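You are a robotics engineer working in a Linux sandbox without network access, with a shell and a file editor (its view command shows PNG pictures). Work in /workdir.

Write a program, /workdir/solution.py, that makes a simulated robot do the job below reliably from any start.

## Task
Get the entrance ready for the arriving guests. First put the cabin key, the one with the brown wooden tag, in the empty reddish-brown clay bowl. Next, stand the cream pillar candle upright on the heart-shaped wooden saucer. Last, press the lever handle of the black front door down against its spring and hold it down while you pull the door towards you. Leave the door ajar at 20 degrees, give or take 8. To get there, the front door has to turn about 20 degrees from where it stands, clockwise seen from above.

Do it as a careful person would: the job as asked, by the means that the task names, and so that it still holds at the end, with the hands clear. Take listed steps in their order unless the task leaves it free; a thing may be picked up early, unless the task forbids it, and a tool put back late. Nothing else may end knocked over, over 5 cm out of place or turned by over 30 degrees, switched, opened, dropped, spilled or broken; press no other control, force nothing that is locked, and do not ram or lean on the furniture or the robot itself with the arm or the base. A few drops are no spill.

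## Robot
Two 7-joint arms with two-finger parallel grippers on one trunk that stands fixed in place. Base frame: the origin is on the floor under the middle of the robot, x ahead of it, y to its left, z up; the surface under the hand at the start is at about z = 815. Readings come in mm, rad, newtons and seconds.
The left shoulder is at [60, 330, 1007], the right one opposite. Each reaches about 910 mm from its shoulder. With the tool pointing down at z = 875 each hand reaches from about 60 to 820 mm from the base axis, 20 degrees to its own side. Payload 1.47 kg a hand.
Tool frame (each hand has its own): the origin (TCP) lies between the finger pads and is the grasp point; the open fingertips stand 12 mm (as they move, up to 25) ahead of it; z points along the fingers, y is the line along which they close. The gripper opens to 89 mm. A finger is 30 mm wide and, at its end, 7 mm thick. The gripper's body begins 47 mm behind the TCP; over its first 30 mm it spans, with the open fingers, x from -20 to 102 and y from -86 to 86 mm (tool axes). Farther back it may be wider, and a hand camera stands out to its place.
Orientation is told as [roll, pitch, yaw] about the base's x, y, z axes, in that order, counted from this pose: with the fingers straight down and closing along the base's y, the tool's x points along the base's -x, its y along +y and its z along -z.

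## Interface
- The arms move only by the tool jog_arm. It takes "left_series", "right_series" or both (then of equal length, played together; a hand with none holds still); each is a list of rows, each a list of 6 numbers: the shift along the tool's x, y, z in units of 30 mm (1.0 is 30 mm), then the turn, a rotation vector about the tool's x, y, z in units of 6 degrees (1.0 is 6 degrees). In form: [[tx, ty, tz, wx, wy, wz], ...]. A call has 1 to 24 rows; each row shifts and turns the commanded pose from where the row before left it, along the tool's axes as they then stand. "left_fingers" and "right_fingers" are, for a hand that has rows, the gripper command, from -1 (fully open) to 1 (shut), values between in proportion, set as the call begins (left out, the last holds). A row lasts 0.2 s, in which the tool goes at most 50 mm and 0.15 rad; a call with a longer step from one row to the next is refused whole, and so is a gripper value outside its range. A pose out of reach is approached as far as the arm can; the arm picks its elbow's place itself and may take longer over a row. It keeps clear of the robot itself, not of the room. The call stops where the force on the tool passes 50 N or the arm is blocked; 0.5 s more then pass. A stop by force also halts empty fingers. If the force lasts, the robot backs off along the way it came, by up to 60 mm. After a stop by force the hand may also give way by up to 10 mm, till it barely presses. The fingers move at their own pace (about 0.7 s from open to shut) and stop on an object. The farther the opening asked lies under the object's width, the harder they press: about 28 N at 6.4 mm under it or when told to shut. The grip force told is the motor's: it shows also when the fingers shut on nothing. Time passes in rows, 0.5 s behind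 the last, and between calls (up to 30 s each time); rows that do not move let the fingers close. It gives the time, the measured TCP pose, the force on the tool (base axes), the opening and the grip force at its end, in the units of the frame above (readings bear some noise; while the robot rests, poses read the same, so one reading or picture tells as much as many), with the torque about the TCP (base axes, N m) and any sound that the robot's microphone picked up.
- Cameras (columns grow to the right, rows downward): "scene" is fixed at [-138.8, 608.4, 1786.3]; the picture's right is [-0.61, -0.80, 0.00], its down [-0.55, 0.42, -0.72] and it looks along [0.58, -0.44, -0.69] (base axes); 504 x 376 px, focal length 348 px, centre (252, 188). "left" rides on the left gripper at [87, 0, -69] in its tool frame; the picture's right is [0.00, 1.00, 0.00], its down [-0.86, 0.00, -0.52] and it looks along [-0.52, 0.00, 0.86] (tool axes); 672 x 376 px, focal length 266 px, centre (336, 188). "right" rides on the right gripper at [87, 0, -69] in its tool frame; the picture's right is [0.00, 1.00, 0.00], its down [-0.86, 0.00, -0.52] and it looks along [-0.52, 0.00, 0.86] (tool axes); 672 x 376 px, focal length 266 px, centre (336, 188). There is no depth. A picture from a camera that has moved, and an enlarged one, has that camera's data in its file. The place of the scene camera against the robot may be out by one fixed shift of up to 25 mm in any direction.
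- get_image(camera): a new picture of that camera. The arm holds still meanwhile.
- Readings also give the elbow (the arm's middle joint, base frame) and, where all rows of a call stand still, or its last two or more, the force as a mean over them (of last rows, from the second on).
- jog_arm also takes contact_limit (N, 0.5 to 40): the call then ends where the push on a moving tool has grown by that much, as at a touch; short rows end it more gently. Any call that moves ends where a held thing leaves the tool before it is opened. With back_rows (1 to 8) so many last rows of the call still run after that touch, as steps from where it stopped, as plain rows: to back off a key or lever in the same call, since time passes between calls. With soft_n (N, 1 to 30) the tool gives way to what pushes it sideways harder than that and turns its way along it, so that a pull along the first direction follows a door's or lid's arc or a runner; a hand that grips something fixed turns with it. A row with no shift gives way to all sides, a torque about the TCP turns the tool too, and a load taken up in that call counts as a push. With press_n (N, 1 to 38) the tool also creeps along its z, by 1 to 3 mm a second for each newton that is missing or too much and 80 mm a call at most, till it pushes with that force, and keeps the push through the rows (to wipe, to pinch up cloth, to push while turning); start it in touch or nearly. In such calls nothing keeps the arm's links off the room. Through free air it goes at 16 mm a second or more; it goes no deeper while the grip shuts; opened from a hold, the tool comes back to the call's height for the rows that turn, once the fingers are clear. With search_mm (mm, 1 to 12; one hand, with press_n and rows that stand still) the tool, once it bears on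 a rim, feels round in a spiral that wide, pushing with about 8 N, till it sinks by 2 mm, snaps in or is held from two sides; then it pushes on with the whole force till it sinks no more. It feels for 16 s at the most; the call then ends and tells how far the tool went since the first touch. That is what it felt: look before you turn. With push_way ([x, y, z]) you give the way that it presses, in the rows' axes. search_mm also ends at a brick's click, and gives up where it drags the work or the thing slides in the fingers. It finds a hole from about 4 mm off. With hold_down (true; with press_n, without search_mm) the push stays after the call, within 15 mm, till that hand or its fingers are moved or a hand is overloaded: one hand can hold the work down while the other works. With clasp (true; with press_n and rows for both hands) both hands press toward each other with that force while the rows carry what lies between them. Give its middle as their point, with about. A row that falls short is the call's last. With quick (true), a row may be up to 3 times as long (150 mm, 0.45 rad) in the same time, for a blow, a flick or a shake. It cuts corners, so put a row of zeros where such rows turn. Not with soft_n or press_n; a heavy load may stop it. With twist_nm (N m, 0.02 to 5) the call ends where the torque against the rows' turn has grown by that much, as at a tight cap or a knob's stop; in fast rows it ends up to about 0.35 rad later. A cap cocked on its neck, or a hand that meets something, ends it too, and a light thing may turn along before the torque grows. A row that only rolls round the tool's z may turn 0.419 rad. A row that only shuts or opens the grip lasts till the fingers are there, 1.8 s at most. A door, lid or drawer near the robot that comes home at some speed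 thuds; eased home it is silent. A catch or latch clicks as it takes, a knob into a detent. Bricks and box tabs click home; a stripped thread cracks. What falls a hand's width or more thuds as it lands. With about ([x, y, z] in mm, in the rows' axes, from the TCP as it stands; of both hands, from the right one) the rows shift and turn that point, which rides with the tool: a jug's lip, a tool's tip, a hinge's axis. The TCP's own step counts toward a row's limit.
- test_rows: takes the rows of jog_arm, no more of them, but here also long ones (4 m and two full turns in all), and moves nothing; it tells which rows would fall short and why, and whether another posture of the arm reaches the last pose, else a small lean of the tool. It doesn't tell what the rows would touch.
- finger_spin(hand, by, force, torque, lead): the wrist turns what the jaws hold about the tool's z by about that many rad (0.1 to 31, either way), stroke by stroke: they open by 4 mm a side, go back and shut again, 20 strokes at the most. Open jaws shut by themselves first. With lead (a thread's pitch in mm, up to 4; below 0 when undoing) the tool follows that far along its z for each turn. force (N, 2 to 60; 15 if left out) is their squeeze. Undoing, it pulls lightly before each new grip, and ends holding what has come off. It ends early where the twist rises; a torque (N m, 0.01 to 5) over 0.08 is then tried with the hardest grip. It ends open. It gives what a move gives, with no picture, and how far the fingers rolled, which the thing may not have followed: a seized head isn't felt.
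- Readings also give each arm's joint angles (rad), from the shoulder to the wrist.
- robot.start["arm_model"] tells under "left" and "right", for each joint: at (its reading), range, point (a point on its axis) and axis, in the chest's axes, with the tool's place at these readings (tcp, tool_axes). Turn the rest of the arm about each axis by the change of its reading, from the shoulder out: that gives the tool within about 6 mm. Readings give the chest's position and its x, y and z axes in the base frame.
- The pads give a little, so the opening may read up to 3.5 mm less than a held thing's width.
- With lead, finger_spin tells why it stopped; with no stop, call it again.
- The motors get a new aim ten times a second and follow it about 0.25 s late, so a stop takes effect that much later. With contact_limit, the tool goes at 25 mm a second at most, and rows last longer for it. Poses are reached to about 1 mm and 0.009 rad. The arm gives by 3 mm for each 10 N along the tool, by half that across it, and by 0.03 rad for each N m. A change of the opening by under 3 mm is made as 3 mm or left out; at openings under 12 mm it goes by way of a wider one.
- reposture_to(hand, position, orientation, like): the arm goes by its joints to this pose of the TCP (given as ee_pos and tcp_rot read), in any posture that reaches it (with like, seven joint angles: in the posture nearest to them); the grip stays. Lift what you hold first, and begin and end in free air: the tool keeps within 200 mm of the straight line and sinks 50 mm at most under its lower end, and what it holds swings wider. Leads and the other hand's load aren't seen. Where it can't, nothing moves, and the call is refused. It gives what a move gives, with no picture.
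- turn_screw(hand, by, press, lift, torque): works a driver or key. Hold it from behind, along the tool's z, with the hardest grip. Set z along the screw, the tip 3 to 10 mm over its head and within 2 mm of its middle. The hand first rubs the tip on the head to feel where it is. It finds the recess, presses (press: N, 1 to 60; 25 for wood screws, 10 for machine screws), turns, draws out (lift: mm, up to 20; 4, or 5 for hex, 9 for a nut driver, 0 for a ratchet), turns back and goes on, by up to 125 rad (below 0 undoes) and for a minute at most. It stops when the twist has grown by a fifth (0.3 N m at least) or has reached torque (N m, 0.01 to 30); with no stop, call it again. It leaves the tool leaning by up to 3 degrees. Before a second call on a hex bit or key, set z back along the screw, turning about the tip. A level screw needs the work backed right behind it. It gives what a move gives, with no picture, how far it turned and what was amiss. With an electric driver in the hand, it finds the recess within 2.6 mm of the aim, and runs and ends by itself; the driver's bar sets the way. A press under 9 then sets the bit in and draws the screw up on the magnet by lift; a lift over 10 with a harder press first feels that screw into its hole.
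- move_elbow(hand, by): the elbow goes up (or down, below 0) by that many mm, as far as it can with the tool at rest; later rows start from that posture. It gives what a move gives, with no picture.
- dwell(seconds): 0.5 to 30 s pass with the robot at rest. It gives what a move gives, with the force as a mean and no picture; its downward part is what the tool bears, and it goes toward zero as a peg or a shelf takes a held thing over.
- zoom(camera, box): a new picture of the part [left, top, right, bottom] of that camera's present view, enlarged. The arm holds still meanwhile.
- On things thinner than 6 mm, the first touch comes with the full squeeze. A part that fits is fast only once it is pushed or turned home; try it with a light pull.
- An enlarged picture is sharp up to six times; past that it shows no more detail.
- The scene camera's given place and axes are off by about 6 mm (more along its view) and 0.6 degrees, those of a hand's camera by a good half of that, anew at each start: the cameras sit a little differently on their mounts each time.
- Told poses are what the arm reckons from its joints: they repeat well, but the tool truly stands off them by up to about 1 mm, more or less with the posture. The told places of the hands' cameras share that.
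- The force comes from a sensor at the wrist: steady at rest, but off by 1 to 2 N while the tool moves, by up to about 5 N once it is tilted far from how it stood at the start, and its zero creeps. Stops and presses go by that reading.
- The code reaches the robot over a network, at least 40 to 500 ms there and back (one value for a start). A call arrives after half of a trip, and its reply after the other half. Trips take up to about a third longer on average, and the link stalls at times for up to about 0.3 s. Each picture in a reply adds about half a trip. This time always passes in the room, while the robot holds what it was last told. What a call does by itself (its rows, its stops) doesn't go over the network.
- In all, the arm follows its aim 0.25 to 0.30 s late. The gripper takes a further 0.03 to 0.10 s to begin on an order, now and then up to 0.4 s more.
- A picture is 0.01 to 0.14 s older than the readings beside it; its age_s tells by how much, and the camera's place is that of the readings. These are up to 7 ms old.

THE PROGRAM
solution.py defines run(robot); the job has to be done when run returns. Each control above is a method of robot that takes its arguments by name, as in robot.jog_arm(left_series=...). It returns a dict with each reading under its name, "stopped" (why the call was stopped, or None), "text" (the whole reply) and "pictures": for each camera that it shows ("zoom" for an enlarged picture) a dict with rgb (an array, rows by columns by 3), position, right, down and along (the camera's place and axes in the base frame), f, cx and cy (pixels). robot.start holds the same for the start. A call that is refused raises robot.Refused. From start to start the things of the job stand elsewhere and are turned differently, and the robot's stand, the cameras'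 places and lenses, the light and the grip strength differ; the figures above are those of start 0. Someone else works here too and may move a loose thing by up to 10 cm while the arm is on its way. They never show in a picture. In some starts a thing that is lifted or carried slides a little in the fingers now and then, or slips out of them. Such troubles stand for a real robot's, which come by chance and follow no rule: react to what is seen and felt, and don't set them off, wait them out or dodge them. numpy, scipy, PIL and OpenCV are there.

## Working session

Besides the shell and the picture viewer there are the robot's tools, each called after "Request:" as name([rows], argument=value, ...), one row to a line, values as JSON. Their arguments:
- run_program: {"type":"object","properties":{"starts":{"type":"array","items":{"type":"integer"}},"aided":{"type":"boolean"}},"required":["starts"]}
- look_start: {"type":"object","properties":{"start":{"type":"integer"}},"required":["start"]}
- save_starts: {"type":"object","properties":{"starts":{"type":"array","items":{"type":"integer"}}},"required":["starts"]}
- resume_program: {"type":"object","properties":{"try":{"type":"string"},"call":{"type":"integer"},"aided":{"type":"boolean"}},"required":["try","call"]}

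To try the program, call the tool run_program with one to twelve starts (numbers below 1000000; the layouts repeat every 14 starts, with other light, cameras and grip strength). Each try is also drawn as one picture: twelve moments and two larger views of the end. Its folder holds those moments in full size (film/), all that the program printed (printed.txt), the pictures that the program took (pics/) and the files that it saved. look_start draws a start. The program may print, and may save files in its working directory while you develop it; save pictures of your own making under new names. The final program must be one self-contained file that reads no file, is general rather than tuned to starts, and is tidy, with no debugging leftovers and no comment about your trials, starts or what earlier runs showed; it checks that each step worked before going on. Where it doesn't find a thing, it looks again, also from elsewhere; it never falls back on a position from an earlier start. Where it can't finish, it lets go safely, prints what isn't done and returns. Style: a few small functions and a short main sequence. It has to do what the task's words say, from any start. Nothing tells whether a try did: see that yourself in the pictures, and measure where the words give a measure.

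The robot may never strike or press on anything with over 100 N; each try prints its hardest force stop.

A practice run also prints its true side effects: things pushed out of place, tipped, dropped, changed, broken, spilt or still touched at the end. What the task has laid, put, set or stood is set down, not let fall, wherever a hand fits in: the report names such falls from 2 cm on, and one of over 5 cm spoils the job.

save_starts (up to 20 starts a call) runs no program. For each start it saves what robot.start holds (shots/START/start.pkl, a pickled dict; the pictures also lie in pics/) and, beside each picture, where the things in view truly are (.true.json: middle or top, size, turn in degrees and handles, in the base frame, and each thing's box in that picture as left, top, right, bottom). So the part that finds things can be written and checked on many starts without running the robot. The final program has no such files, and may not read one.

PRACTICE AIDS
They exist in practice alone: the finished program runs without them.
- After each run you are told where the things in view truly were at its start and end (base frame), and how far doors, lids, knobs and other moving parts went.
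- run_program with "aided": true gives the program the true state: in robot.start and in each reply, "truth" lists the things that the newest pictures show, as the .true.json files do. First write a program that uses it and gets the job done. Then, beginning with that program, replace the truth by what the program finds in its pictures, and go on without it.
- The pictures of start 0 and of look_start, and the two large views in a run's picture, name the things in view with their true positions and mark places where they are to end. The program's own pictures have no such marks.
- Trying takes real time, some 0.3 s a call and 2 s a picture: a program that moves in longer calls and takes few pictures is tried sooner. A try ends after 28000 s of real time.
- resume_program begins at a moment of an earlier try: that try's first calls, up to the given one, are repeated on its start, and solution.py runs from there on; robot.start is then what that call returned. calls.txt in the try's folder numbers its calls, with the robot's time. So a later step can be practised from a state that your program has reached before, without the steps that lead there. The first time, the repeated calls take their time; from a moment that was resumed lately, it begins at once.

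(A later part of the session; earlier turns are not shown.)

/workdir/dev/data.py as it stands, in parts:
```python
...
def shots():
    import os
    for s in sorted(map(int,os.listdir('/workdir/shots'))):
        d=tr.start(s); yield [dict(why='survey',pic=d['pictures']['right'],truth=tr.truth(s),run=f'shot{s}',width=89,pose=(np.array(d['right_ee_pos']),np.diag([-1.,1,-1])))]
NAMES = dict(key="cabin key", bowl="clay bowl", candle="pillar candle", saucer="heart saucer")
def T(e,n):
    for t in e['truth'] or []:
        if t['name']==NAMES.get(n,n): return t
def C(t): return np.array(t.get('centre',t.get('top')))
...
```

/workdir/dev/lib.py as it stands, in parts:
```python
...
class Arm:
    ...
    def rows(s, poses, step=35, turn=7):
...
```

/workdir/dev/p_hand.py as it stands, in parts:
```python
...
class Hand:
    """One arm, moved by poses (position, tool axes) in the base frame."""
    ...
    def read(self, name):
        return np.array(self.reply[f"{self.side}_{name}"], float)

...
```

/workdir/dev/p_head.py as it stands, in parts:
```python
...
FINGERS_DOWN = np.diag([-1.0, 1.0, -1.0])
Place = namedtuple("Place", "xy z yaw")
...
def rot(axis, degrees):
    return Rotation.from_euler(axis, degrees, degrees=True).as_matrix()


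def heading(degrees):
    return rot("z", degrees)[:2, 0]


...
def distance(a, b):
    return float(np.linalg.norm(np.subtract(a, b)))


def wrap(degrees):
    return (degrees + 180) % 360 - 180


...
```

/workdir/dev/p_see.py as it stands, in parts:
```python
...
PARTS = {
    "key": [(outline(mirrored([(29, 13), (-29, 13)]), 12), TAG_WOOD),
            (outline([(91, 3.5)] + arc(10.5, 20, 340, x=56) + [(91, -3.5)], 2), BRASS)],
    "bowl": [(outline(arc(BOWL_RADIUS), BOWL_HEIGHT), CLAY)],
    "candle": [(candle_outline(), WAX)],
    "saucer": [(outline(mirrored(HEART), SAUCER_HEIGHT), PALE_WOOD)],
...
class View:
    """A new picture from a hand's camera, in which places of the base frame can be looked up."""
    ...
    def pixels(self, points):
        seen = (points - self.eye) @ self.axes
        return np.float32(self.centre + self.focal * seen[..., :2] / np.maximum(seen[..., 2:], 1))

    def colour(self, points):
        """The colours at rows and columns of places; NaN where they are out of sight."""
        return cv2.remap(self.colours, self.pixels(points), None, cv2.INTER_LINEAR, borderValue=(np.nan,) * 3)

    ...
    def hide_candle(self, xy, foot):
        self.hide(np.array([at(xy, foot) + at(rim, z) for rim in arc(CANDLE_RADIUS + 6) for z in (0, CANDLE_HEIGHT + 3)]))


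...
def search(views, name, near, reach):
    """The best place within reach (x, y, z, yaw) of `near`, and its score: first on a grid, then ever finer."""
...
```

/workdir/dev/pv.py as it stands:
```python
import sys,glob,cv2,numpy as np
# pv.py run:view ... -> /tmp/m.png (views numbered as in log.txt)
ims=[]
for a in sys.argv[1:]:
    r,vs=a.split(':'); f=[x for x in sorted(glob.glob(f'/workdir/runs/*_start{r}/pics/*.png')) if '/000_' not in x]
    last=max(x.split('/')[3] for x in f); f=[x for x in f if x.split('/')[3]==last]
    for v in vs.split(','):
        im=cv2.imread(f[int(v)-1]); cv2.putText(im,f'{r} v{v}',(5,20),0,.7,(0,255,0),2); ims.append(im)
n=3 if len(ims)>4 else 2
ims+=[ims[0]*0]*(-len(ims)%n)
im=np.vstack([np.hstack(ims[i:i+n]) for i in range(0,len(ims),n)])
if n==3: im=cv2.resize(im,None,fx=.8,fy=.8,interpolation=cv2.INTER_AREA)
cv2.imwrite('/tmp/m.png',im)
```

Request:
run_program(starts=[113,116,118,120,122,124,125], aided=true)

```text
start 113: the program ran to its end; ended at 122 s after 57 calls; force stops 0; side effects: none; picture: runs/013_start113/film.png
truly, at the start (base frame, mm): cabin key middle [365.0, -210.0, 822.0], turned 132.0 degrees; clay bowl top [430.0, -393.0, 819.0], turned 90.0 degrees; pillar candle middle [490.0, -257.0, 865.0], turned 10.0 degrees; heart saucer middle [400.0, -61.0, 821.0], turned 127.0 degrees; front door middle [722.0, 700.0, 999.0], turned to 0.0 degrees (shut 0.0, open 100.0); red wine bottle middle [620.0, -119.0, 1450.0], turned -94.0 degrees; red wine bottle middle [620.0, -30.0, 1450.0], turned -94.0 degrees; red wine bottle middle [621.0, -210.0, 1450.0], turned -102.0 degrees; front door lever middle [722.0, 412.0, 1021.0], turned to -0.0 degrees (shut 0.0, open 40.0); red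 wine bottle middle [620.0, -300.0, 1450.0], turned -96.0 degrees; clay bowl middle [430.0, -393.0, 843.0], turned 90.0 degrees; wax firelighter middle [546.0, -338.0, 829.0], turned -89.0 degrees; wax firelighter middle [580.0, -338.0, 829.0], turned -91.0 degrees
truly, at the end (base frame, mm): cabin key middle [430.0, -379.0, 853.0], turned 90.0 degrees; clay bowl top [431.0, -396.0, 819.0], turned 90.0 degrees; pillar candle middle [401.0, -60.0, 877.0], turned 10.0 degrees; heart saucer middle [401.0, -60.0, 821.0], turned 127.0 degrees; front door middle [585.0, 716.0, 999.0], turned to 20.1 degrees (shut 0.0, open 100.0); front door lever middle [486.0, 445.0, 1021.0], turned to -0.0 degrees (shut 0.0, open 40.0); red wine bottle middle [621.0, -210.0, 1450.0], turned -102.0 degrees; red wine bottle middle [620.0, -119.0, 1450.0], turned -94.0 degrees; clay bowl middle [431.0, -396.0, 843.0], turned 90.0 degrees; red wine bottle middle [620.0, -300.0, 1450.0], turned -96.0 degrees; wax firelighter middle [546.0, -338.0, 829.0], turned -89.0 degrees; red wine bottle middle [620.0, -30.0, 1450.0], turned -94.0 degrees; wax firelighter middle [580.0, -338.0, 829.0], turned -91.0 degrees; wax firelighter middle [545.0, -382.0, 829.0], turned -91.0 degrees; wax firelighter middle [616.0, -337.0, 829.0], turned -92.0 degrees; wax firelighter middle [581.0, -381.0, 829.0], turned -89.0 degrees
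truly, parts that move: front door turns from 0 (shut) to 100 (open) degrees: 0 at the start, 0 to 20.2 on the way, 20.1 at the end; front door lever turns from 0 (shut) to 40 (open) degrees: -0 at the start, -0 to 40 on the way, -0 at the end
The key is in the bowl, the candle on the saucer and the door ajar.

start 116: the program ran to its end; ended at 136 s after 56 calls; force stops 0; side effects: none; picture: runs/013_start116/film.png
truly, at the start (base frame, mm): cabin key middle [341.0, -200.0, 822.0], turned 90.0 degrees; clay bowl top [391.0, -350.0, 819.0], turned 90.0 degrees; pillar candle middle [438.0, -145.0, 865.0], turned 109.0 degrees; heart saucer middle [443.0, -35.0, 821.0], turned 173.0 degrees; front door middle [722.0, 700.0, 999.0], turned to 0.0 degrees (shut 0.0, open 100.0); red wine bottle middle [620.0, -30.0, 1450.0], turned -94.0 degrees; red wine bottle middle [620.0, -119.0, 1450.0], turned -94.0 degrees; red wine bottle middle [621.0, -210.0, 1450.0], turned -102.0 degrees; front door lever middle [722.0, 412.0, 1021.0], turned to -0.0 degrees (shut 0.0, open 40.0)
truly, at the end (base frame, mm): cabin key middle [388.0, -334.0, 854.0], turned 89.0 degrees; clay bowl top [389.0, -353.0, 819.0], turned 91.0 degrees; pillar candle middle [446.0, -37.0, 877.0], turned 109.0 degrees; heart saucer middle [443.0, -35.0, 821.0], turned 173.0 degrees; front door middle [586.0, 716.0, 999.0], turned to 20.0 degrees (shut 0.0, open 100.0); front door lever middle [488.0, 444.0, 1021.0], turned to -0.0 degrees (shut 0.0, open 40.0); clay bowl middle [389.0, -353.0, 843.0], turned 91.0 degrees; wax firelighter middle [507.0, -295.0, 829.0], turned -89.0 degrees; red wine bottle middle [621.0, -210.0, 1450.0], turned -102.0 degrees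; red wine bottle middle [620.0, -119.0, 1450.0], turned -94.0 degrees; wax firelighter middle [541.0, -295.0, 829.0], turned -91.0 degrees; wax firelighter middle [506.0, -340.0, 829.0], turned -91.0 degrees; red wine bottle middle [620.0, -300.0, 1450.0], turned -96.0 degrees; wax firelighter middle [542.0, -338.0, 829.0], turned -89.0 degrees; wax firelighter middle [577.0, -294.0, 829.0], turned -92.0 degrees; firelighter tin middle [541.0, -340.0, 830.0], turned -90.0 degrees
truly, parts that move: front door turns from 0 (shut) to 100 (open) degrees: 0 at the start, 0 to 20 on the way, 20 at the end; front door lever turns from 0 (shut) to 40 (open) degrees: -0 at the start, -0 to 40 on the way, -0 at the end
The key is in the bowl, the candle on the saucer and the door ajar.

start 118: the program ran to its end; ended at 160 s after 66 calls; force stops 0; side effects: none; picture: runs/013_start118/film.png
truly, at the start (base frame, mm): cabin key middle [394.0, -136.0, 822.0], turned 3.0 degrees; clay bowl top [430.0, -379.0, 819.0], turned 90.0 degrees; pillar candle middle [345.0, -239.0, 865.0], turned 174.0 degrees; heart saucer middle [448.0, -25.0, 821.0], turned -77.0 degrees; front door middle [722.0, 700.0, 999.0], turned to 0.0 degrees (shut 0.0, open 100.0); red wine bottle middle [620.0, -120.0, 1450.0], turned -94.0 degrees; red wine bottle middle [620.0, -30.0, 1450.0], turned -94.0 degrees; red wine bottle middle [620.0, -210.0, 1450.0], turned -102.0 degrees; front door lever middle [722.0, 411.0, 1021.0], turned to -0.0 degrees (shut 0.0, open 40.0)
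truly, at the end (base frame, mm): cabin key middle [429.0, -362.0, 854.0], turned 88.0 degrees; clay bowl top [430.0, -382.0, 819.0], turned 91.0 degrees; pillar candle middle [446.0, -26.0, 877.0], turned 175.0 degrees; heart saucer middle [449.0, -25.0, 821.0], turned -77.0 degrees; front door middle [585.0, 716.0, 999.0], turned to 20.2 degrees (shut 0.0, open 100.0); front door lever middle [486.0, 445.0, 1021.0], turned to -0.0 degrees (shut 0.0, open 40.0); clay bowl middle [430.0, -382.0, 843.0], turned 91.0 degrees; red wine bottle middle [620.0, -30.0, 1450.0], turned -94.0 degrees; firelighter tin middle [580.0, -369.0, 830.0], turned -90.0 degrees; wax firelighter middle [546.0, -413.0, 829.0], turned -89.0 degrees
truly, parts that move: front door turns from 0 (shut) to 100 (open) degrees: 0 at the start, 0 to 20.2 on the way, 20.2 at the end; front door lever turns from 0 (shut) to 40 (open) degrees: -0 at the start, -0 to 40 on the way, -0 at the end
The key is in the bowl, the candle on the saucer and the door ajar.

start 120: the program ran to its end; ended at 180 s after 85 calls; force stops 0; side effects: none; picture: runs/013_start120/film.png
truly, at the start (base frame, mm): cabin key middle [375.0, -256.0, 822.0], turned -159.0 degrees; clay bowl top [371.0, -415.0, 819.0], turned 95.0 degrees; pillar candle middle [495.0, -268.0, 865.0], turned 131.0 degrees; heart saucer middle [424.0, -88.0, 821.0], turned 17.0 degrees; front door middle [722.0, 650.0, 999.0], turned to 0.0 degrees (shut 0.0, open 100.0); red wine bottle middle [620.0, -169.0, 1450.0], turned -94.0 degrees; red wine bottle middle [620.0, -80.0, 1450.0], turned -94.0 degrees; red wine bottle middle [621.0, -260.0, 1450.0], turned -102.0 degrees; red wine bottle middle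 [620.0, -350.0, 1450.0], turned -96.0 degrees; clay bowl middle [371.0, -415.0, 843.0], turned 95.0 degrees; front door lever middle [722.0, 362.0, 1021.0], turned to -0.0 degrees (shut 0.0, open 40.0)
truly, at the end (base frame, mm): cabin key middle [371.0, -397.0, 854.0], turned 90.0 degrees; clay bowl top [371.0, -415.0, 819.0], turned 95.0 degrees; pillar candle middle [438.0, -73.0, 877.0], turned 133.0 degrees; heart saucer middle [437.0, -85.0, 821.0], turned 18.0 degrees; front door middle [584.0, 666.0, 999.0], turned to 20.4 degrees (shut 0.0, open 100.0); front door lever middle [483.0, 396.0, 1021.0], turned to -0.0 degrees (shut 0.0, open 40.0); red wine bottle middle [620.0, -169.0, 1450.0], turned -94.0 degrees; red wine bottle middle [621.0, -260.0, 1450.0], turned -102.0 degrees; red wine bottle middle [620.0, -80.0, 1450.0], turned -94.0 degrees; clay bowl middle [371.0, -415.0, 843.0], turned 95.0 degrees; red wine bottle middle [620.0, -350.0, 1450.0], turned -96.0 degrees; wax firelighter middle [546.0, -384.0, 829.0], turned -89.0 degrees; wax firelighter middle [580.0, -384.0, 829.0], turned -91.0 degrees; wax firelighter middle [616.0, -383.0, 829.0], turned -92.0 degrees
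truly, parts that move: front door turns from 0 (shut) to 100 (open) degrees: 0 at the start, 0 to 20.4 on the way, 20.4 at the end; front door lever turns from 0 (shut) to 40 (open) degrees: -0 at the start, -0 to 36.2 on the way, -0 at the end
Attempt given up: the candle slipped out
The key is in the bowl, the candle on the saucer and the door ajar.

start 122: the program ran to its end; ended at 134 s after 64 calls; force stops 0; side effects: none; picture: runs/013_start122/film.png
truly, at the start (base frame, mm): cabin key middle [407.0, -264.0, 822.0], turned -170.0 degrees; clay bowl top [386.0, -381.0, 819.0], turned 170.0 degrees; pillar candle middle [369.0, -119.0, 865.0], turned 133.0 degrees; heart saucer middle [492.0, -122.0, 821.0], turned -93.0 degrees; front door middle [722.0, 650.0, 999.0], turned to 0.0 degrees (shut 0.0, open 100.0); red wine bottle middle [620.0, -80.0, 1450.0], turned -94.0 degrees; red wine bottle middle [620.0, -170.0, 1450.0], turned -94.0 degrees; red wine bottle middle [620.0, -260.0, 1450.0], turned -102.0 degrees; clay bowl middle [386.0, -381.0, 843.0], turned 170.0 degrees; front door lever middle [722.0, 361.0, 1021.0], turned to -0.0 degrees (shut 0.0, open 40.0); red wine bottle middle [620.0, -350.0, 1450.0], turned -96.0 degrees
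truly, at the end (base frame, mm): cabin key middle [386.0, -365.0, 853.0], turned 89.0 degrees; clay bowl top [386.0, -382.0, 819.0], turned 171.0 degrees; pillar candle middle [489.0, -122.0, 877.0], turned 133.0 degrees; heart saucer middle [492.0, -122.0, 821.0], turned -93.0 degrees; front door middle [585.0, 666.0, 999.0], turned to 20.2 degrees (shut 0.0, open 100.0); front door lever middle [486.0, 395.0, 1021.0], turned to -0.0 degrees (shut 0.0, open 40.0); clay bowl middle [386.0, -382.0, 843.0], turned 171.0 degrees; red wine bottle middle [620.0, -170.0, 1450.0], turned -94.0 degrees; red wine bottle middle [620.0, -260.0, 1450.0], turned -102.0 degrees; red wine bottle middle [620.0, -80.0, 1450.0], turned -94.0 degrees; red wine bottle middle [620.0, -350.0, 1450.0], turned -96.0 degrees; wax firelighter middle [546.0, -371.0, 829.0], turned -89.0 degrees; wax firelighter middle [580.0, -371.0, 829.0], turned -91.0 degrees; wax firelighter middle [545.0, -416.0, 829.0], turned -91.0 degrees; wax firelighter middle [616.0, -370.0, 829.0], turned -92.0 degrees; wax firelighter middle [581.0, -415.0, 829.0], turned -89.0 degrees
truly, parts that move: front door turns from 0 (shut) to 100 (open) degrees: 0 at the start, 0 to 20.2 on the way, 20.2 at the end; front door lever turns from 0 (shut) to 40 (open) degrees: -0 at the start, -0 to 40 on the way, -0 at the end
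Attempt given up: the hand was stopped on its way (stopped in row 5 (right hand): the held thing left the tool; the commanded pose is now the measured one)
The key is in the bowl, the candle on the saucer and the door ajar.

start 124: the program ran to its end; ended at 128 s after 57 calls; force stops 0; side effects: none; picture: runs/013_start124/film.png
truly, at the start (base frame, mm): cabin key middle [365.0, -118.0, 822.0], turned -117.0 degrees; clay bowl top [430.0, -395.0, 819.0], turned 90.0 degrees; pillar candle middle [403.0, -251.0, 865.0], turned -89.0 degrees; heart saucer middle [468.0, -46.0, 821.0], turned -91.0 degrees; front door middle [722.0, 700.0, 999.0], turned to 0.0 degrees (shut 0.0, open 100.0); red wine bottle middle [620.0, -120.0, 1450.0], turned -94.0 degrees; red wine bottle middle [620.0, -30.0, 1450.0], turned -94.0 degrees
truly, at the end (base frame, mm): cabin key middle [431.0, -377.0, 854.0], turned 92.0 degrees; clay bowl top [430.0, -396.0, 819.0], turned 90.0 degrees; pillar candle middle [467.0, -48.0, 877.0], turned -86.0 degrees; heart saucer middle [469.0, -45.0, 821.0], turned -91.0 degrees; front door middle [586.0, 716.0, 999.0], turned to 20.1 degrees (shut 0.0, open 100.0); front door lever middle [487.0, 444.0, 1021.0], turned to -0.0 degrees (shut 0.0, open 40.0); clay bowl middle [430.0, -396.0, 843.0], turned 90.0 degrees; red wine bottle middle [620.0, -30.0, 1450.0], turned -94.0 degrees; firelighter tin middle [580.0, -385.0, 830.0], turned -90.0 degrees
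truly, parts that move: front door turns from 0 (shut) to 100 (open) degrees: 0 at the start, 0 to 20.1 on the way, 20.1 at the end; front door lever turns from 0 (shut) to 40 (open) degrees: -0 at the start, -0 to 40 on the way, -0 at the end
The key is in the bowl, the candle on the saucer and the door ajar.

start 125: the program ran to its end; ended at 347 s after 123 calls; force stops 0; side effects: none; picture: runs/013_start125/film.png
truly, at the start (base frame, mm): cabin key middle [382.0, -217.0, 822.0], turned -148.0 degrees; clay bowl top [389.0, -400.0, 819.0], turned 90.0 degrees; pillar candle middle [505.0, -75.0, 865.0], turned 12.0 degrees; heart saucer middle [378.0, -88.0, 821.0], turned -148.0 degrees; front door middle [722.0, 650.0, 999.0], turned to 0.0 degrees (shut 0.0, open 100.0); red wine bottle middle [620.0, -80.0, 1450.0], turned -94.0 degrees; red wine bottle middle [620.0, -170.0, 1450.0], turned -94.0 degrees; red wine bottle middle [620.0, -260.0, 1450.0], turned -102.0 degrees; wax firelighter middle [505.0, -345.0, 829.0], turned -89.0 degrees; wax firelighter middle [539.0, -345.0, 829.0], turned -91.0 degrees; clay bowl middle [389.0, -400.0, 843.0], turned 90.0 degrees; front door lever middle [722.0, 361.0, 1021.0], turned to -0.0 degrees (shut 0.0, open 40.0); wax firelighter middle [575.0, -344.0, 829.0], turned -92.0 degrees; wax firelighter middle [504.0, -390.0, 829.0], turned -91.0 degrees
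truly, at the end (base frame, mm): cabin key middle [389.0, -385.0, 853.0], turned 89.0 degrees; clay bowl top [389.0, -402.0, 819.0], turned 90.0 degrees; pillar candle middle [380.0, -87.0, 877.0], turned 12.0 degrees; heart saucer middle [379.0, -87.0, 821.0], turned -148.0 degrees; front door middle [722.0, 650.0, 999.0], turned to 0.0 degrees (shut 0.0, open 100.0); wax firelighter middle [505.0, -345.0, 829.0], turned -89.0 degrees; wax firelighter middle [539.0, -345.0, 829.0], turned -91.0 degrees; clay bowl middle [389.0, -402.0, 843.0], turned 90.0 degrees; front door lever middle [722.0, 361.0, 1021.0], turned to -0.0 degrees (shut 0.0, open 40.0); wax firelighter middle [575.0, -344.0, 829.0], turned -92.0 degrees; wax firelighter middle [504.0, -390.0, 829.0], turned -91.0 degrees; wax firelighter middle [540.0, -389.0, 829.0], turned -89.0 degrees; firelighter tin middle [539.0, -390.0, 830.0], turned -90.0 degrees; wax firelighter middle [575.0, -388.0, 829.0], turned -94.0 degrees; wax firelighter middle [505.0, -434.0, 829.0], turned -89.0 degrees; wax firelighter middle [540.0, -434.0, 829.0], turned -89.0 degrees
truly, parts that move: front door turns from 0 (shut) to 100 (open) degrees: 0 at the start, 0 to 0 on the way, 0 at the end; front door lever turns from 0 (shut) to 40 (open) degrees: -0 at the start, -0 to -0 on the way, -0 at the end
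Attempt given up: the candle does not stand in the saucer's middle
Attempt given up: lost sight of the candle
Attempt given up: lost sight of the candle
Attempt given up: lost sight of the candle
Attempt given up: lost sight of the candle
Attempt given up: lost sight of the candle
Attempt given up: lost sight of the candle
Attempt given up: lost sight of the candle
Attempt given up: lost sight of the candle
Attempt given up: lost sight of the candle
Not done: candle on the saucer, door ajar
```

```bash
cd /workdir; ls runs | tail -8; grep -n -B14 -A10 "does not stand" runs/013_start125/log.txt | cut -c1-150; grep -n -A60 "candle r200" runs/013_start120/log.txt | sed -n '/pick_up_candle\|slipped/,$p' | grep -v "^--" | head -50 | cut -c1-150
```

```text
012_start109
013_start113
013_start116
013_start118
013_start120
013_start122
013_start124
013_start125
47-96.1 grip/pick_up [501. -70. 903.] w64.0 g28 F[-0.  0.  0.] 
48-98.0 to_height/pick_up [501. -71. 947.] w64.0 g28 F[ 0.  0. -3.] 
49-100.8 carry_candle/come_down_on [384. -87. 949.] w64.0 g28 F[ 0.  0. -3.] 
50-   v14 saucer r15 [375.6 -83.2 815.  122.4] 0.64
51-   v14 saucer r115 [375.7 -83.2 815.  122. ] 0.64
52-104.1 carry_candle/come_down_on [376. -83. 949.] w64.0 g28 F[-0.  0. -3.] 
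53-   v15 saucer r15 [376.4 -82.  815.  121.1] 0.73
54-   v15 saucer r115 [376.5 -82.4 815.  121.3] 0.73
55-107.3 carry_candle/come_down_on [376. -82. 948.] w64.0 g28 F[-0.  0. -3.] 
56-109.8 to_height/come_down_on [377. -82. 915.] w64.0 g27 F[-0. -0. -3.] stopped in row 3 (right hand): the force on the tool changed by as much as w
57-   v16 saucer r7 [376.3 -82.5 815.  122.3] 0.59
58-112.6 grip/let_go [377. -82. 915.] w89.0 g0 F[-0.  0. -0.] 
59-114.3 draw_back/let_go [376. -82. 965.] w89.0 g0 F[0. 0. 0.] 
60-   v17 candle r115 [429.1   8.  827.  121.1] 0.29
61:FAILED the candle does not stand in the saucer's middle
62-116.7 grip/let_go [376. -82. 965.] w89.0 g0 F[ 0.  0. -0.] 
63-117.7 draw_back/let_go [376. -82. 965.] w89.0 g0 F[-0.  0. -0.] 
64-127.4 travel/survey [ 371. -180. 1146.] w89.0 g0 F[-0. -0. -0.] 
65-   v18 candle r200 [387.7 -83.  815.    0. ] 0.50
66-   v18 bowl r200 [ 396.7 -400.8  815.     0. ] 0.56
67-   v18 saucer r200 [ 352.8  -89.   815.  -180. ] 0.28
68-   v18 key r200 [ 449.6 -375.3  815.   -34.5] 0.24
69-139.9 travel/come_down_on [388. -81. 965.] w89.0 g0 F[-0.  0. -0.] 
70-   v19 candle r15 [377.3 -84.  827.   10. ] 0.11
71-   v19 candle r115 [340.  -43.8 827.    0. ] 0.27
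56-FAILED the candle slipped out
57-105.4 grip/let_go [426. -90. 952.] w40.0 g0 F[-1. -0.  0.] 
58-106.2 draw_back/let_go [426. -90. 965.] w40.0 g0 F[-0. -0. -0.] 
59-109.8 travel/survey [ 371. -180. 1145.] w88.8 g0 F[-0.  0. -0.] 
60:   v14 candle r200 [464.4 -99.3 815.    0. ] 0.83
61-   v14 bowl r200 [ 377.2 -414.4  815.     0. ] 0.64
62-   v14 saucer r200 [440.  -75.  815.   67.5] 0.50
63-   v14 key r200 [ 381.7 -442.   815.    82.5] 0.16
64-123.8 travel/come_down_on [ 464. -100.  966.] w88.8 g0 F[-0. -0.  0.] 
65-   v15 candle r15 [455.8 -98.9 827.   -1.4] 0.50
66-   v15 candle r115 [455.9 -98.9 827.    0. ] 0.50
67-125.2 travel/come_down_on [456. -99. 965.] w88.8 g0 F[-0.  0.  0.] 
68-   v16 candle r15 [456.2 -99.  827.    4.6] 0.57
69-   v16 candle r115 [456.2 -99.  827.   -1.4] 0.57
70-126.5 travel/come_down_on [456. -99. 966.] w88.8 g0 F[-0. -0.  0.] 
71-129.1 to_height/come_down_on [456. -98. 915.] w88.8 g0 F[-0.  0.  0.] 
72-   v17 candle r7 [ 456.8 -100.4  827.     8.5] 0.47
73-131.3 grip/pick_up [456. -99. 915.] w63.6 g25 F[-0. -0.  0.] 
74-132.9 to_height/pick_up [457. -98. 960.] w63.6 g24 F[-0. -0. -3.] 
75-134.4 carry_candle/come_down_on [440. -75. 948.] w63.6 g25 F[-0.  0. -3.] 
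76-   v18 saucer r15 [439.6 -70.1 815.   69.9] 0.40
77-   v18 saucer r115 [438.5 -83.4 815.  -71.7] 0.50
78-137.1 carry_candle/come_down_on [439. -71. 948.] w63.6 g25 F[-0. -0. -3.] 
79-139.4 to_height/come_down_on [440. -70. 915.] w63.6 g25 F[-0. -0. -2.] stopped in row 3 (right hand): the force on the tool changed by as much as w
80-   v19 saucer r7 [439.9 -69.4 815.   68.3] 0.37
81-141.6 grip/let_go [440. -70. 915.] w88.8 g0 F[-0.  0.  0.] 
82-143.0 draw_back/let_go [440. -70. 965.] w88.8 g0 F[-0. -0.  0.] 
83-   v20 candle r115 [440.  -71.4 827.   69.9] 0.48
84-   v20 saucer r7 [440.2 -69.7 815.   69.1] 0.38
85-146.2 travel/stand_candle_on_saucer [ 370. -180. 1145.] w88.8 g0 F[-0. -0. -0.] 
86-147.5 find_door/set_door_ajar [ 400.  350. 1150.] w30.0 g0 F[-0.  0.  0.] 
87-149.8 find_door/set_door_ajar [ 411.  581. 1151.] w30.0 g0 F[0. 0. 0.] 
88-   v22 door r100 [ 700.9  325.7 1020.    -0.3] 0.84
89-   v22 door r20 [ 700.7  325.7 1020.3   -0.1] 0.84
90-153.4 grip_lever/turn_door [ 592.  406. 1097.] w54.9 g0 F[ 0. -0.  0.] 
91-157.6 grip_lever/turn_door [ 642.  406. 1020.] w54.9 g0 F[0. 0. 0.] 
92-159.6 grip/grip_lever [ 643.  406. 1022.] w15.7 g25 F[1. 0. 3.] 
93-163.1 turn_door/set_door_ajar [644. 394. 976.] w17.9 g25 F[ 1.  8. 10.] 
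94-164.5 turn_door/set_door_ajar [644. 391. 972.] w17.6 g25 F[ 2. 13. 14.] 
95-169.8 turn_door/set_door_ajar [423. 449. 971.] w17.6 g25 F[10. 18.  6.] 
96-173.2 turn_door/set_door_ajar [ 428.  463. 1018.] w16.0 g25 F[ 9. 20.  2.] 
97-174.5 turn_door/set_door_ajar [ 428.  463. 1020.] w15.7 g25 F[10. 20.  0.] 
98-177.3 grip/leave_lever [ 428.  463. 1020.] w55.2 g0 F[ 0.  0. -0.] 
99-179.8 draw_back/leave_lever [ 357.  480. 1125.] w55.2 g0 F[0. 0. 0.] 
100-   v23 door r15 [ 447.8  374.3 1026.3  -20.3] 0.70
101-door angle 19.5
```

```bash
cd /workdir; python3 dev/pv.py 125:17,18,19 120:14,18,20; sed -n 40,57p runs/013_start120/log.txt | cut -c1-200; grep -n -B6 -A14 FAILED runs/013_start122/log.txt | cut -c1-200
```

```text
79.0 grip/let_go [ 371. -438.  880.] w41.2 g0 F[-0. -0. -0.] 
80.8 draw_back/let_go [ 370. -468.  959.] w40.9 g0 F[-0.  0. -0.] 
85.4 travel/survey [ 370. -180. 1146.] w88.8 g0 F[-0.  0.  0.] 
   v11 candle r200 [ 510.1 -201.6  815.     0. ] 0.93
   v11 bowl r200 [ 377.2 -414.2  815.     0. ] 0.65
   v11 saucer r200 [426.7 -90.1 815.  -72.7] 0.78
   v11 key r200 [ 381.9 -443.5  815.    82.2] 0.18
91.3 travel/come_down_on [ 510. -202.  965.] w88.8 g0 F[ 0.  0. -0.] 
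   v12 candle r15 [ 506.2 -203.5  815.    -1.4] 0.72
   v12 candle r115 [ 506.2 -203.6  815.     0. ] 0.72
92.7 travel/come_down_on [ 506. -203.  964.] w88.8 g0 F[0. 0. 0.] 
95.8 to_height/come_down_on [ 506. -203.  903.] w88.8 g0 F[-1. -0. -0.] 
   v13 candle r7 [ 507.6 -199.3  815.    -2.7] 0.55
98.1 grip/pick_up [ 506. -203.  904.] w63.6 g25 F[-1. -0.  3.] 
99.7 to_height/pick_up [ 506. -203.  948.] w63.6 g25 F[ 0. -0. -3.] 
103.3 carry_candle/come_down_on [426. -90. 951.] w0.0 g20 F[-0. -0. -0.] stopped in row 12 (right hand): the held thing left the tool; the commanded pose is now th
FAILED the candle slipped out
105.4 grip/let_go [426. -90. 952.] w40.0 g0 F[-1. -0.  0.] 
9-15.5 travel/above_key [ 431. -260.  965.] w88.8 g0 F[-0. -0.  0.] 
10-21.1 to_height/come_down_on [ 431. -261.  842.] w44.5 g0 F[ 0.  0. -0.] 
11-   v3 key r7 [ 436.3 -255.3  815.  -167.8] 0.58
12-23.2 grip/pick_up [ 431. -261.  842.] w27.9 g28 F[ 0. -0.  0.] 
13-24.8 to_height/pick_up [ 430. -260.  887.] w27.9 g28 F[ 0.  0. -0.] 
14-26.2 travel/above_bowl [ 429. -263.  984.] w0.0 g16 F[-0.  0.  0.] stopped in row 5 (right hand): the held thing left the tool; the commanded pose is now the
15:FAILED the hand was stopped on its way (stopped in row 5 (right hand): the held thing left the tool; the commanded pose is now the measured one)
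16-28.3 grip/let_go [ 429. -263.  984.] w40.0 g0 F[ 0. -0.  0.] 
17-29.1 draw_back/let_go [ 429. -263.  984.] w40.0 g0 F[ 0. -0.  0.] 
18-31.7 travel/survey [ 370. -180. 1144.] w88.8 g0 F[ 0. -0.  0.] 
19-   v4 candle r200 [ 369.8 -120.5  815.     0. ] 0.86
20-   v4 bowl r200 [ 390.9 -382.   815.     0. ] 0.72
21-   v4 saucer r200 [ 489.6 -124.5  815.   177.7] 0.74
22-   v4 key r200 [ 431.8 -231.3  815.   164.7] 0.80
23-36.9 travel/above_key [ 427. -230.  965.] w88.8 g0 F[0. 0. 0.] 
24-   v5 key r15 [ 431.1 -230.4  815.   163.8] 0.82
25-   v5 key r115 [ 431.2 -230.5  815.   163.9] 0.82
26-38.6 travel/above_key [ 425. -228.  966.] w88.8 g0 F[-0. -0.  0.] 
27-44.2 to_height/come_down_on [ 426. -228.  842.] w43.6 g0 F[-0. -0.  0.] 
28-   v6 key r7 [ 432.1 -229.9  815.   163. ] 0.53
29-46.5 grip/pick_up [ 426. -228.  842.] w27.9 g28 F[-0. -0.  0.] 
```

View /tmp/m.png

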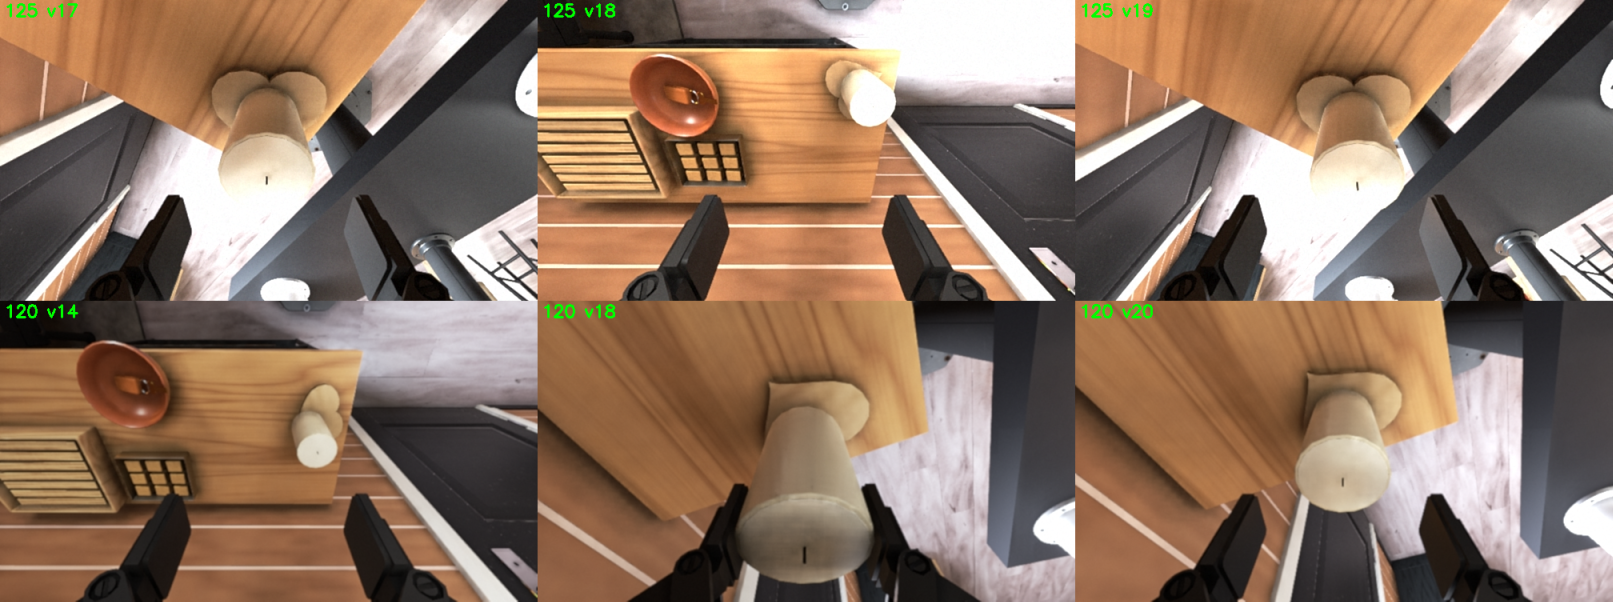

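```bash
cd /workdir
cat > dev/ev.py <<'E'
"""offline test: ev.py [names...]  (P=file with p_see variant)"""
import sys,time,os; sys.path.insert(0,'/workdir/dev')
from data import *
exec(open('/workdir/dev/p_head.py').read()+open('/workdir/dev/p_hand.py').read()+open(os.environ.get('P','/workdir/dev/p_see.py')).read())
from collections import defaultdict
cv2.setNumThreads(1)
np.set_printoptions(precision=2,suppress=True,linewidth=170)
def true_pose(e,n):
    t=T(e,n)
    if not t: return None
    c=C(t).astype(float); z=t['foot_top_z'][0] if 'foot_top_z' in t else 815
    if n=='key': c[:2]-=30*heading(t['yaw'])
    if n in('bowl','saucer'): z=815
    return np.r_[c[:2],z,t['yaw']-90*(n=='saucer')],t.get('tilt') or 0
class Rob:
    def __init__(s,e): s.e=e; s.start=e['reply']
    def get_image(s,camera):
        p=dict(s.e['pic'])
        if p['rgb'].ndim<3: p['rgb']=cv2.imdecode(p['rgb'],1)
        return dict(pictures={camera:p})
def view(e): return View(Hand(Rob(e),e.get('side','right')))
def old(e):
    p,R=e['pose']; held=e['why'] in('candle over','candle down')
    e['reply']=dict(right_ee_pos=p,right_tcp_rot=Rotation.from_matrix(R@FINGERS_DOWN).as_euler('xyz'),right_grip_width=e['width'],right_gripper_force=20*held)
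    return e
def cases():
    """(record, name, kind)"""
    for f in sorted(glob.glob('/workdir/runs/*/views.pkl')):
        last=None
        for e in pickle.load(open(f,'rb')):
            e['run']=f.split('/')[-2]
            if not e['truth'] or e['side']=='left': continue
            names={s[0] for s in e['searches']}
            kind='survey' if e['who'][0]=='survey' else 'low' if e['reply']['right_ee_pos'][2]<920 else 'hover'
            if 'stand_candle' in e['who'][0]: names={'candle','saucer'}
            sig=(kind,tuple(names),tuple((np.array(e['reply']['right_ee_pos'])/25).round()),tuple(str(np.round(true_pose(e,n)[0][:2]/10)) for n in NAMES if T(e,n)))
            if kind=='survey' and '125' in e['run'] and e['n']>20: continue
            if sig==last or ('125' in e['run'] and e['n']>20): continue
            last=sig
            for n in sorted(names): yield e,n,kind
    for f in sorted(glob.glob('/workdir/runs/006*/log.pkl')):
        last=None
        for i,e in enumerate(pickle.load(open(f,'rb'))):
            e['run']=f.split('/')[-2]; e['n']=i; w=e['why']
            if w==last: continue
            last=w
            names={'survey':['key','bowl','candle','saucer'],'key hover':['key'],'key low':['key'],'key over':['bowl'],'key down':['bowl'],'candle hover':['candle'],'candle low':['candle'],'candle over':['saucer'],'candle down':['saucer'],'candle left':['candle','saucer']}.get(w,[])
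            for n in names: yield old(e),n,'survey' if w=='survey' else 'low' if w[-3:] in('low','own') else 'hover'
    for L in shots():
        e=L[0]; e['n']=0
        for n in NAMES: yield old(e),n,'survey'
def prepared(names):
    for e,n,kind in cases():
        if n not in names: continue
        tp=true_pose(e,n)
        if tp is None or tp[1]>5 or (n=='key' and tp[0][2]>820) or tp[0][2]>830: continue
        tp=tp[0]; v=view(e); k=true_pose(e,'candle')
        u=v.pixels(tp[:3])
        if not(25<u[0]<647 and 15<u[1]<361): continue
        if n!='candle' and k and (kind=='survey' or n=='saucer'):
            if e['reply']['right_gripper_force']<5: v.hide_candle(k[0][:2],k[0][2])
            if n=='saucer' and distance(k[0][:2],tp[:2])<45: kind+=' covered'
        if n=='candle' and tp[2]>820: kind+=' raised'
        yield e,n,kind,v,tp
_match=match; BAN=[None]
def match(views,name,poses,*a,**k):
    s=_match(views,name,poses,*a,**k)
    if BAN[0] is not None:
        d=poses-BAN[0]; near=np.hypot(d[:,0],d[:,1])<(25 if name in('bowl','candle') else 20)
        if name in('key','saucer'): near&=abs(wrap(d[:,3]))<25
        s=s*~near
    return s
def work(args):
    names,part=args; out=[]; rnd=np.random.default_rng(1)
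    for i,(e,n,kind,v,tp) in enumerate(prepared(names)):
        off=rnd.uniform(-60,60,2)
        if i%2!=part: continue
        t0=time.time(); yaw=180 if n in('key','saucer') else 0
        c,r=(np.array([470,-220,tp[2],0]),(200,360,0,yaw)) if 'survey' in kind else (tp+[*off,0,3],(115,115,0,yaw))
        pl=lambda c:Place(c[:2],c[2],c[3])
        BAN[0]=None; p,s=search([v],n,pl(c),r); dt=time.time()-t0; pt,st=search([v],n,pl(tp),(12,12,0,8))
        BAN[0]=tp; pf,sf=search([v],n,pl(c),r)
        d=np.r_[p]-tp; d[3]=wrap(d[3])*(yaw>0); dl=np.r_[pt]-tp; df=np.r_[pf]-tp; df[3]=wrap(df[3])*(yaw>0)
        out.append((n,kind,f"{e['run'][-8:]}:{e['n']}",d,s,st,sf,dt,dl,df))
    return out
if __name__=='__main__':
    from multiprocessing import Pool
    names=sys.argv[1:] or list(NAMES); S=defaultdict(list)
    for o in sum(Pool(2).map(work,[(names,0),(names,1)]),[]): S[o[:2]].append(o)
    for k in sorted(S):
        L=S[k]; ok=[np.hypot(*o[3][:2])<13 and abs(o[3][3])<10 for o in L]; st=np.array([o[5] for o in L]); sf=np.array([o[6] for o in L])
        print(' '.join(k).ljust(22),f'{sum(ok)}/{len(L)} true',np.percentile(st,[0,10,50]),'false',np.percentile(sf,[50,90,100]),'margin',np.percentile(st-sf,[0,10]),'err',np.percentile([np.hypot(*o[8][:2]) for o in L],[50,100]).round(1),'t',round(np.mean([o[7] for o in L]),1))
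        for o,g in list(zip(L,ok)):
            if (not g or o[5]-o[6]<.05) and not os.environ.get('Q'): print('     ',o[2],'wide',o[3].round(),f'{o[4]:.2f} true {o[5]:.2f} false {o[6]:.2f}',o[9].round())
E
time OMP_NUM_THREADS=1 OPENBLAS_NUM_THREADS=1 python3 dev/ev.py
```

```text
bowl hover             23/23 true [0.3  0.35 0.48] false [0.17 0.18 0.19] margin [0.12 0.17] err [2.9 6. ] t 0.1
bowl low               19/19 true [0.33 0.45 0.58] false [0.19 0.21 0.23] margin [0.13 0.25] err [ 3.7 10.7] t 0.1
bowl survey            110/110 true [0.33 0.51 0.6 ] false [0.17 0.24 0.3 ] margin [0.03 0.31] err [ 4.7 11.2] t 0.2
      start125:2 wide [ 8.  1.  0. -0.] 0.33 true 0.33 false 0.30 [ 9. 23.  0. -0.]
candle hover           35/36 true [0.23 0.47 0.67] false [0.3  0.35 0.41] margin [-0.01  0.13] err [ 2.8 12.5] t 0.1
      start125:10 wide [-105.   -7.    0.    0.] 0.24 true 0.23 false 0.24 [-105.   -7.    0.    0.]
candle hover raised    19/21 true [0.11 0.43 0.69] false [0.29 0.36 0.44] margin [-0.17  0.13] err [2.5 7.6] t 0.1
      start125:19 wide [-40.  43.   0.   0.] 0.27 true 0.11 false 0.27 [-40.  43.   0.   0.]
      start125:17 wide [49. 95.  0.  0.] 0.29 true 0.16 false 0.29 [49. 95.  0.  0.]
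candle low             26/29 true [0.18 0.33 0.49] false [0.3  0.36 0.38] margin [-0.06  0.05] err [ 5.8 13.6] t 0.1
      6_start1:24 wide [-3. -7.  0.  0.] 0.35 true 0.35 false 0.36 [-10.  23.   0.   0.]
      start125:13 wide [-39.  85.   0.   0.] 0.23 true 0.18 false 0.23 [-39.  85.   0.   0.]
      6_start1:19 wide [-3. -7.  0.  0.] 0.32 true 0.32 false 0.34 [-11.  23.   0.   0.]
      _start11:5 wide [ 4. 14.  0.  0.] 0.36 true 0.36 false 0.30 [ -6. -87.   0.   0.]
      6_start6:24 wide [ -9. -10.   0.   0.] 0.53 true 0.53 false 0.32 [-21. -19.   0.   0.]
candle low raised      1/1 true [0.48 0.48 0.48] false [0.31 0.31 0.31] margin [0.17 0.17] err [1.8 1.8] t 0.1
candle survey          91/91 true [0.48 0.79 0.9 ] false [0.37 0.48 0.66] margin [0.11 0.33] err [3.9 9.9] t 0.2
candle survey raised   14/14 true [0.5  0.56 0.75] false [0.39 0.46 0.48] margin [0.15 0.21] err [5.1 6.4] t 0.2
key hover              22/22 true [0.52 0.69 0.83] false [0.3  0.35 0.37] margin [0.31 0.42] err [3.3 5.4] t 0.3
key low                20/22 true [0.   0.31 0.56] false [0.25 0.28 0.29] margin [-0.08  0.18] err [ 4.2 11.1] t 0.4
      _start12:5 wide [-19. -33.   0. 177.] 0.08 true 0.10 false 0.08 [-19. -33.   0. 177.]
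      6_start3:5 wide [  -5.   21.    0. -167.] 0.08 true 0.00 false 0.08 [  -5.   21.    0. -167.]
key survey             73/73 true [0.28 0.54 0.75] false [0.27 0.31 0.33] margin [0.12 0.31] err [3.8 9.1] t 0.3
saucer hover           2/4 true [0.   0.08 0.41] false [0.33 0.42 0.43] margin [-0.15 -0.1 ] err [ 9.3 13.7] t 1.0
      6_start6:14 wide [-58. -37.   0. 161.] 0.15 true 0.00 false 0.15 [-58. -37.   0. 161.]
      6_start6:12 wide [ 12.  17.   0. -18.] 0.25 true 0.25 false 0.25 [  16.   18.    0. -141.]
saucer hover covered   36/37 true [0.19 0.27 0.49] false [0.38 0.44 0.46] margin [-0.05  0.  ] err [3.2 6.6] t 0.9
      6_start1:28 wide [-3. -3.  0. -2.] 0.45 true 0.41 false 0.40 [  -5.   -6.    0. -123.]
      _start12:17 wide [-1. -1.  0.  1.] 0.38 true 0.38 false 0.38 [ -2.  -1.   0. 112.]
      6_start2:23 wide [-4.  5.  0. -5.] 0.45 true 0.45 false 0.43 [  3.   5.   0. 124.]
      6_start4:16 wide [ 2. -2.  0.  0.] 0.19 true 0.19 false 0.16 [  -2.    3.    0. -101.]
      6_start6:26 wide [-1.  2.  0.  1.] 0.28 true 0.28 false 0.28 [  3.   1.   0. 121.]
      start122:15 wide [-2.  1.  0. -0.] 0.28 true 0.28 false 0.25 [ 32.  -3.   0. 176.]
      6_start1:26 wide [-4. -2.  0. -1.] 0.51 true 0.49 false 0.46 [  -6.   -5.    0. -121.]
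      _start12:19 wide [ -3.  -0.   0. 109.] 0.41 true 0.36 false 0.41 [ -3.  -0.   0. 109.]
      6_start6:28 wide [-1.  3.  0. -1.] 0.24 true 0.24 false 0.25 [  2.   2.   0. 119.]
saucer low             1/2 true [0.22 0.25 0.36] false [0.29 0.34 0.35] margin [0.   0.01] err [ 8.1 11.3] t 1.1
      6_start6:13 wide [ 12.  17.   0. -16.] 0.22 true 0.22 false 0.22 [  15.   18.    0. -137.]
saucer low covered     15/18 true [0.16 0.17 0.44] false [0.37 0.42 0.46] margin [-0.03 -0.01] err [3.5 7.1] t 0.9
      start118:14 wide [-2.  1.  0. -1.] 0.16 true 0.16 false 0.13 [  6.  -1.   0. 126.]
      6_start1:27 wide [-3. -3.  0. -1.] 0.40 true 0.43 false 0.40 [  -5.   -6.    0. -122.]
      _start10:15 wide [ 1.  1.  0. -1.] 0.29 true 0.29 false 0.25 [ 37.  -1.   0. 179.]
      6_start2:22 wide [-6.  5.  0. -9.] 0.44 true 0.44 false 0.42 [  4.   6.   0. 123.]
      6_start4:15 wide [   6.  -12.    0. -140.] 0.16 true 0.16 false 0.16 [   6.  -12.    0. -140.]
      start122:14 wide [ 32.  -5.   0. 174.] 0.19 true 0.17 false 0.19 [ 32.  -5.   0. 174.]
      _start12:18 wide [ -2.  -1.   0. 112.] 0.40 true 0.37 false 0.40 [ -2.  -1.   0. 112.]
      6_start6:27 wide [-3.  3.  0. -4.] 0.24 true 0.24 false 0.25 [  1.   1.   0. 118.]
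saucer survey          96/96 true [0.34 0.67 0.8 ] false [0.45 0.47 0.5 ] margin [0.05 0.28] err [ 3.8 11. ] t 0.9
saucer survey covered  0/14 true [0.2  0.24 0.45] false [0.25 0.32 0.5 ] margin [-0.02  0.07] err [4.  8.5] t 0.9
      _start12:20 wide [ 141. -527.    0.  -48.] 0.21 true 0.32 false 0.21 [ 141. -527.    0.  -48.]
      6_start5:24 wide [ -29.   38.    0. -154.] 0.25 true 0.43 false 0.25 [ -29.   38.    0. -154.]
      6_start6:29 wide [ 178. -551.    0.   74.] 0.23 true 0.21 false 0.23 [ 178. -551.    0.   74.]
      6_start7:17 wide [ 198. -499.    0.  169.] 0.23 true 0.29 false 0.23 [ 198. -499.    0.  169.]
      6_start8:24 wide [ -22.   40.    0. -166.] 0.25 true 0.40 false 0.25 [ -22.   40.    0. -166.]
      start120:14 wide [  3.  10.   0. 139.] 0.50 true 0.63 false 0.50 [  3.  10.   0. 139.]
      start125:18 wide [-33.  -9.   0.  76.] 0.28 true 0.49 false 0.28 [-33.  -9.   0.  76.]
      start125:20 wide [-36. -14.   0. -26.] 0.23 true 0.47 false 0.23 [-36. -14.   0. -26.]
      6_start1:29 wide [-21.  38.   0.  99.] 0.29 true 0.61 false 0.29 [-21.  38.   0.  99.]
      _start10:17 wide [ 167. -459.    0.  -35.] 0.12 true 0.20 false 0.12 [ 167. -459.    0.  -35.]
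      6_start2:24 wide [ 217. -516.    0.  -83.] 0.23 true 0.32 false 0.23 [ 217. -516.    0.  -83.]
      6_start3:20 wide [-37.  12.   0.  72.] 0.33 true 0.54 false 0.33 [-37.  12.   0.  72.]
      6_start4:17 wide [-37.  20.   0. -31.] 0.30 true 0.51 false 0.30 [-37.  20.   0. -31.]
      6_start9:25 wide [ -8.  32.   0. 179.] 0.26 true 0.47 false 0.26 [ -8.  32.   0. 179.]
real	5m10.499s
user	9m30.911s
sys	0m5.500s
```

```bash
cd /workdir; cat > /tmp/sc.py <<'E'
import sys; sys.path.insert(0,'/workdir/dev')
from ev import *
import ev
D=defaultdict(list)
for e,n,kind,v,tp in prepared(list(NAMES)):
    p,s=search([v],n,Place(tp[:2],tp[2],tp[3]),(10,10,0,5)); p=np.r_[p]
    if s<.1: continue
    yaw=p[3] if n!='candle' else np.degrees(np.arctan2(*(v.eye-p[:3])[1::-1]))
    for j,(edge,look) in enumerate(PARTS[n]):
        P,O=np.hsplit(edge,2); R=rot('z',yaw)
        f=lambda d:v.colour((p[:3]+(P-d*O)@R.T)[None])[0]
        i,o=f(look.depths[0]*1.3),f(-look.depths[0]*1.3)
        if n=='candle':
            top=P[:,2]>99; D['candle top'].append(np.c_[i,o][top]); D['candle side'].append(np.c_[i,o][~top])
        else: D[f'{n}{j}'].append(np.c_[i,o])
pickle.dump(dict(D),open('/tmp/sc.pkl','wb'))
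W=400; rows=[]
for k,L in D.items():
    A=np.vstack(L); A=A[np.isfinite(A).all(1)]; ims=[]
    for c in (0,1,2):
        im=np.full((260,W,3),255,np.uint8)
        if c<2:
            X=lambda g:((g-2.5)/3.2*W).astype(int); Y=lambda r:(250-(r+.2)/1.4*250).astype(int)
            for g in (3,4,5): cv2.line(im,(X(np.array(g)).item(),0),(X(np.array(g)).item(),260),(200,)*3)
            for r in np.arange(0,1.2,.2): cv2.line(im,(0,Y(r).item()),(W,Y(r).item()),(200,)*3)
            for off,col in((3,(255,150,0)),(0,(0,0,255))):
                im[Y(A[:,off+c]).clip(0,259),X(A[:,off+2]).clip(0,W-1)]=col
        else:
            d=A[:,:3]-A[:,3:]; cv2.line(im,(200,0),(200,260),(200,)*3); cv2.line(im,(0,130),(W,130),(200,)*3)
            im[(130-(d[:,0]+d[:,1])*130).astype(int).clip(0,259),(200+d[:,2]*130).astype(int).clip(0,W-1)]=0
        cv2.putText(im,k+' '+['R/G','G/B','d'][c],(3,14),0,.5,(0,0,0)); ims.append(im)
    rows.append(np.hstack(ims))
cv2.imwrite('/tmp/m.png',np.vstack(rows))
E
OMP_NUM_THREADS=1 python3 /tmp/sc.py
```

```text
(no output)
```

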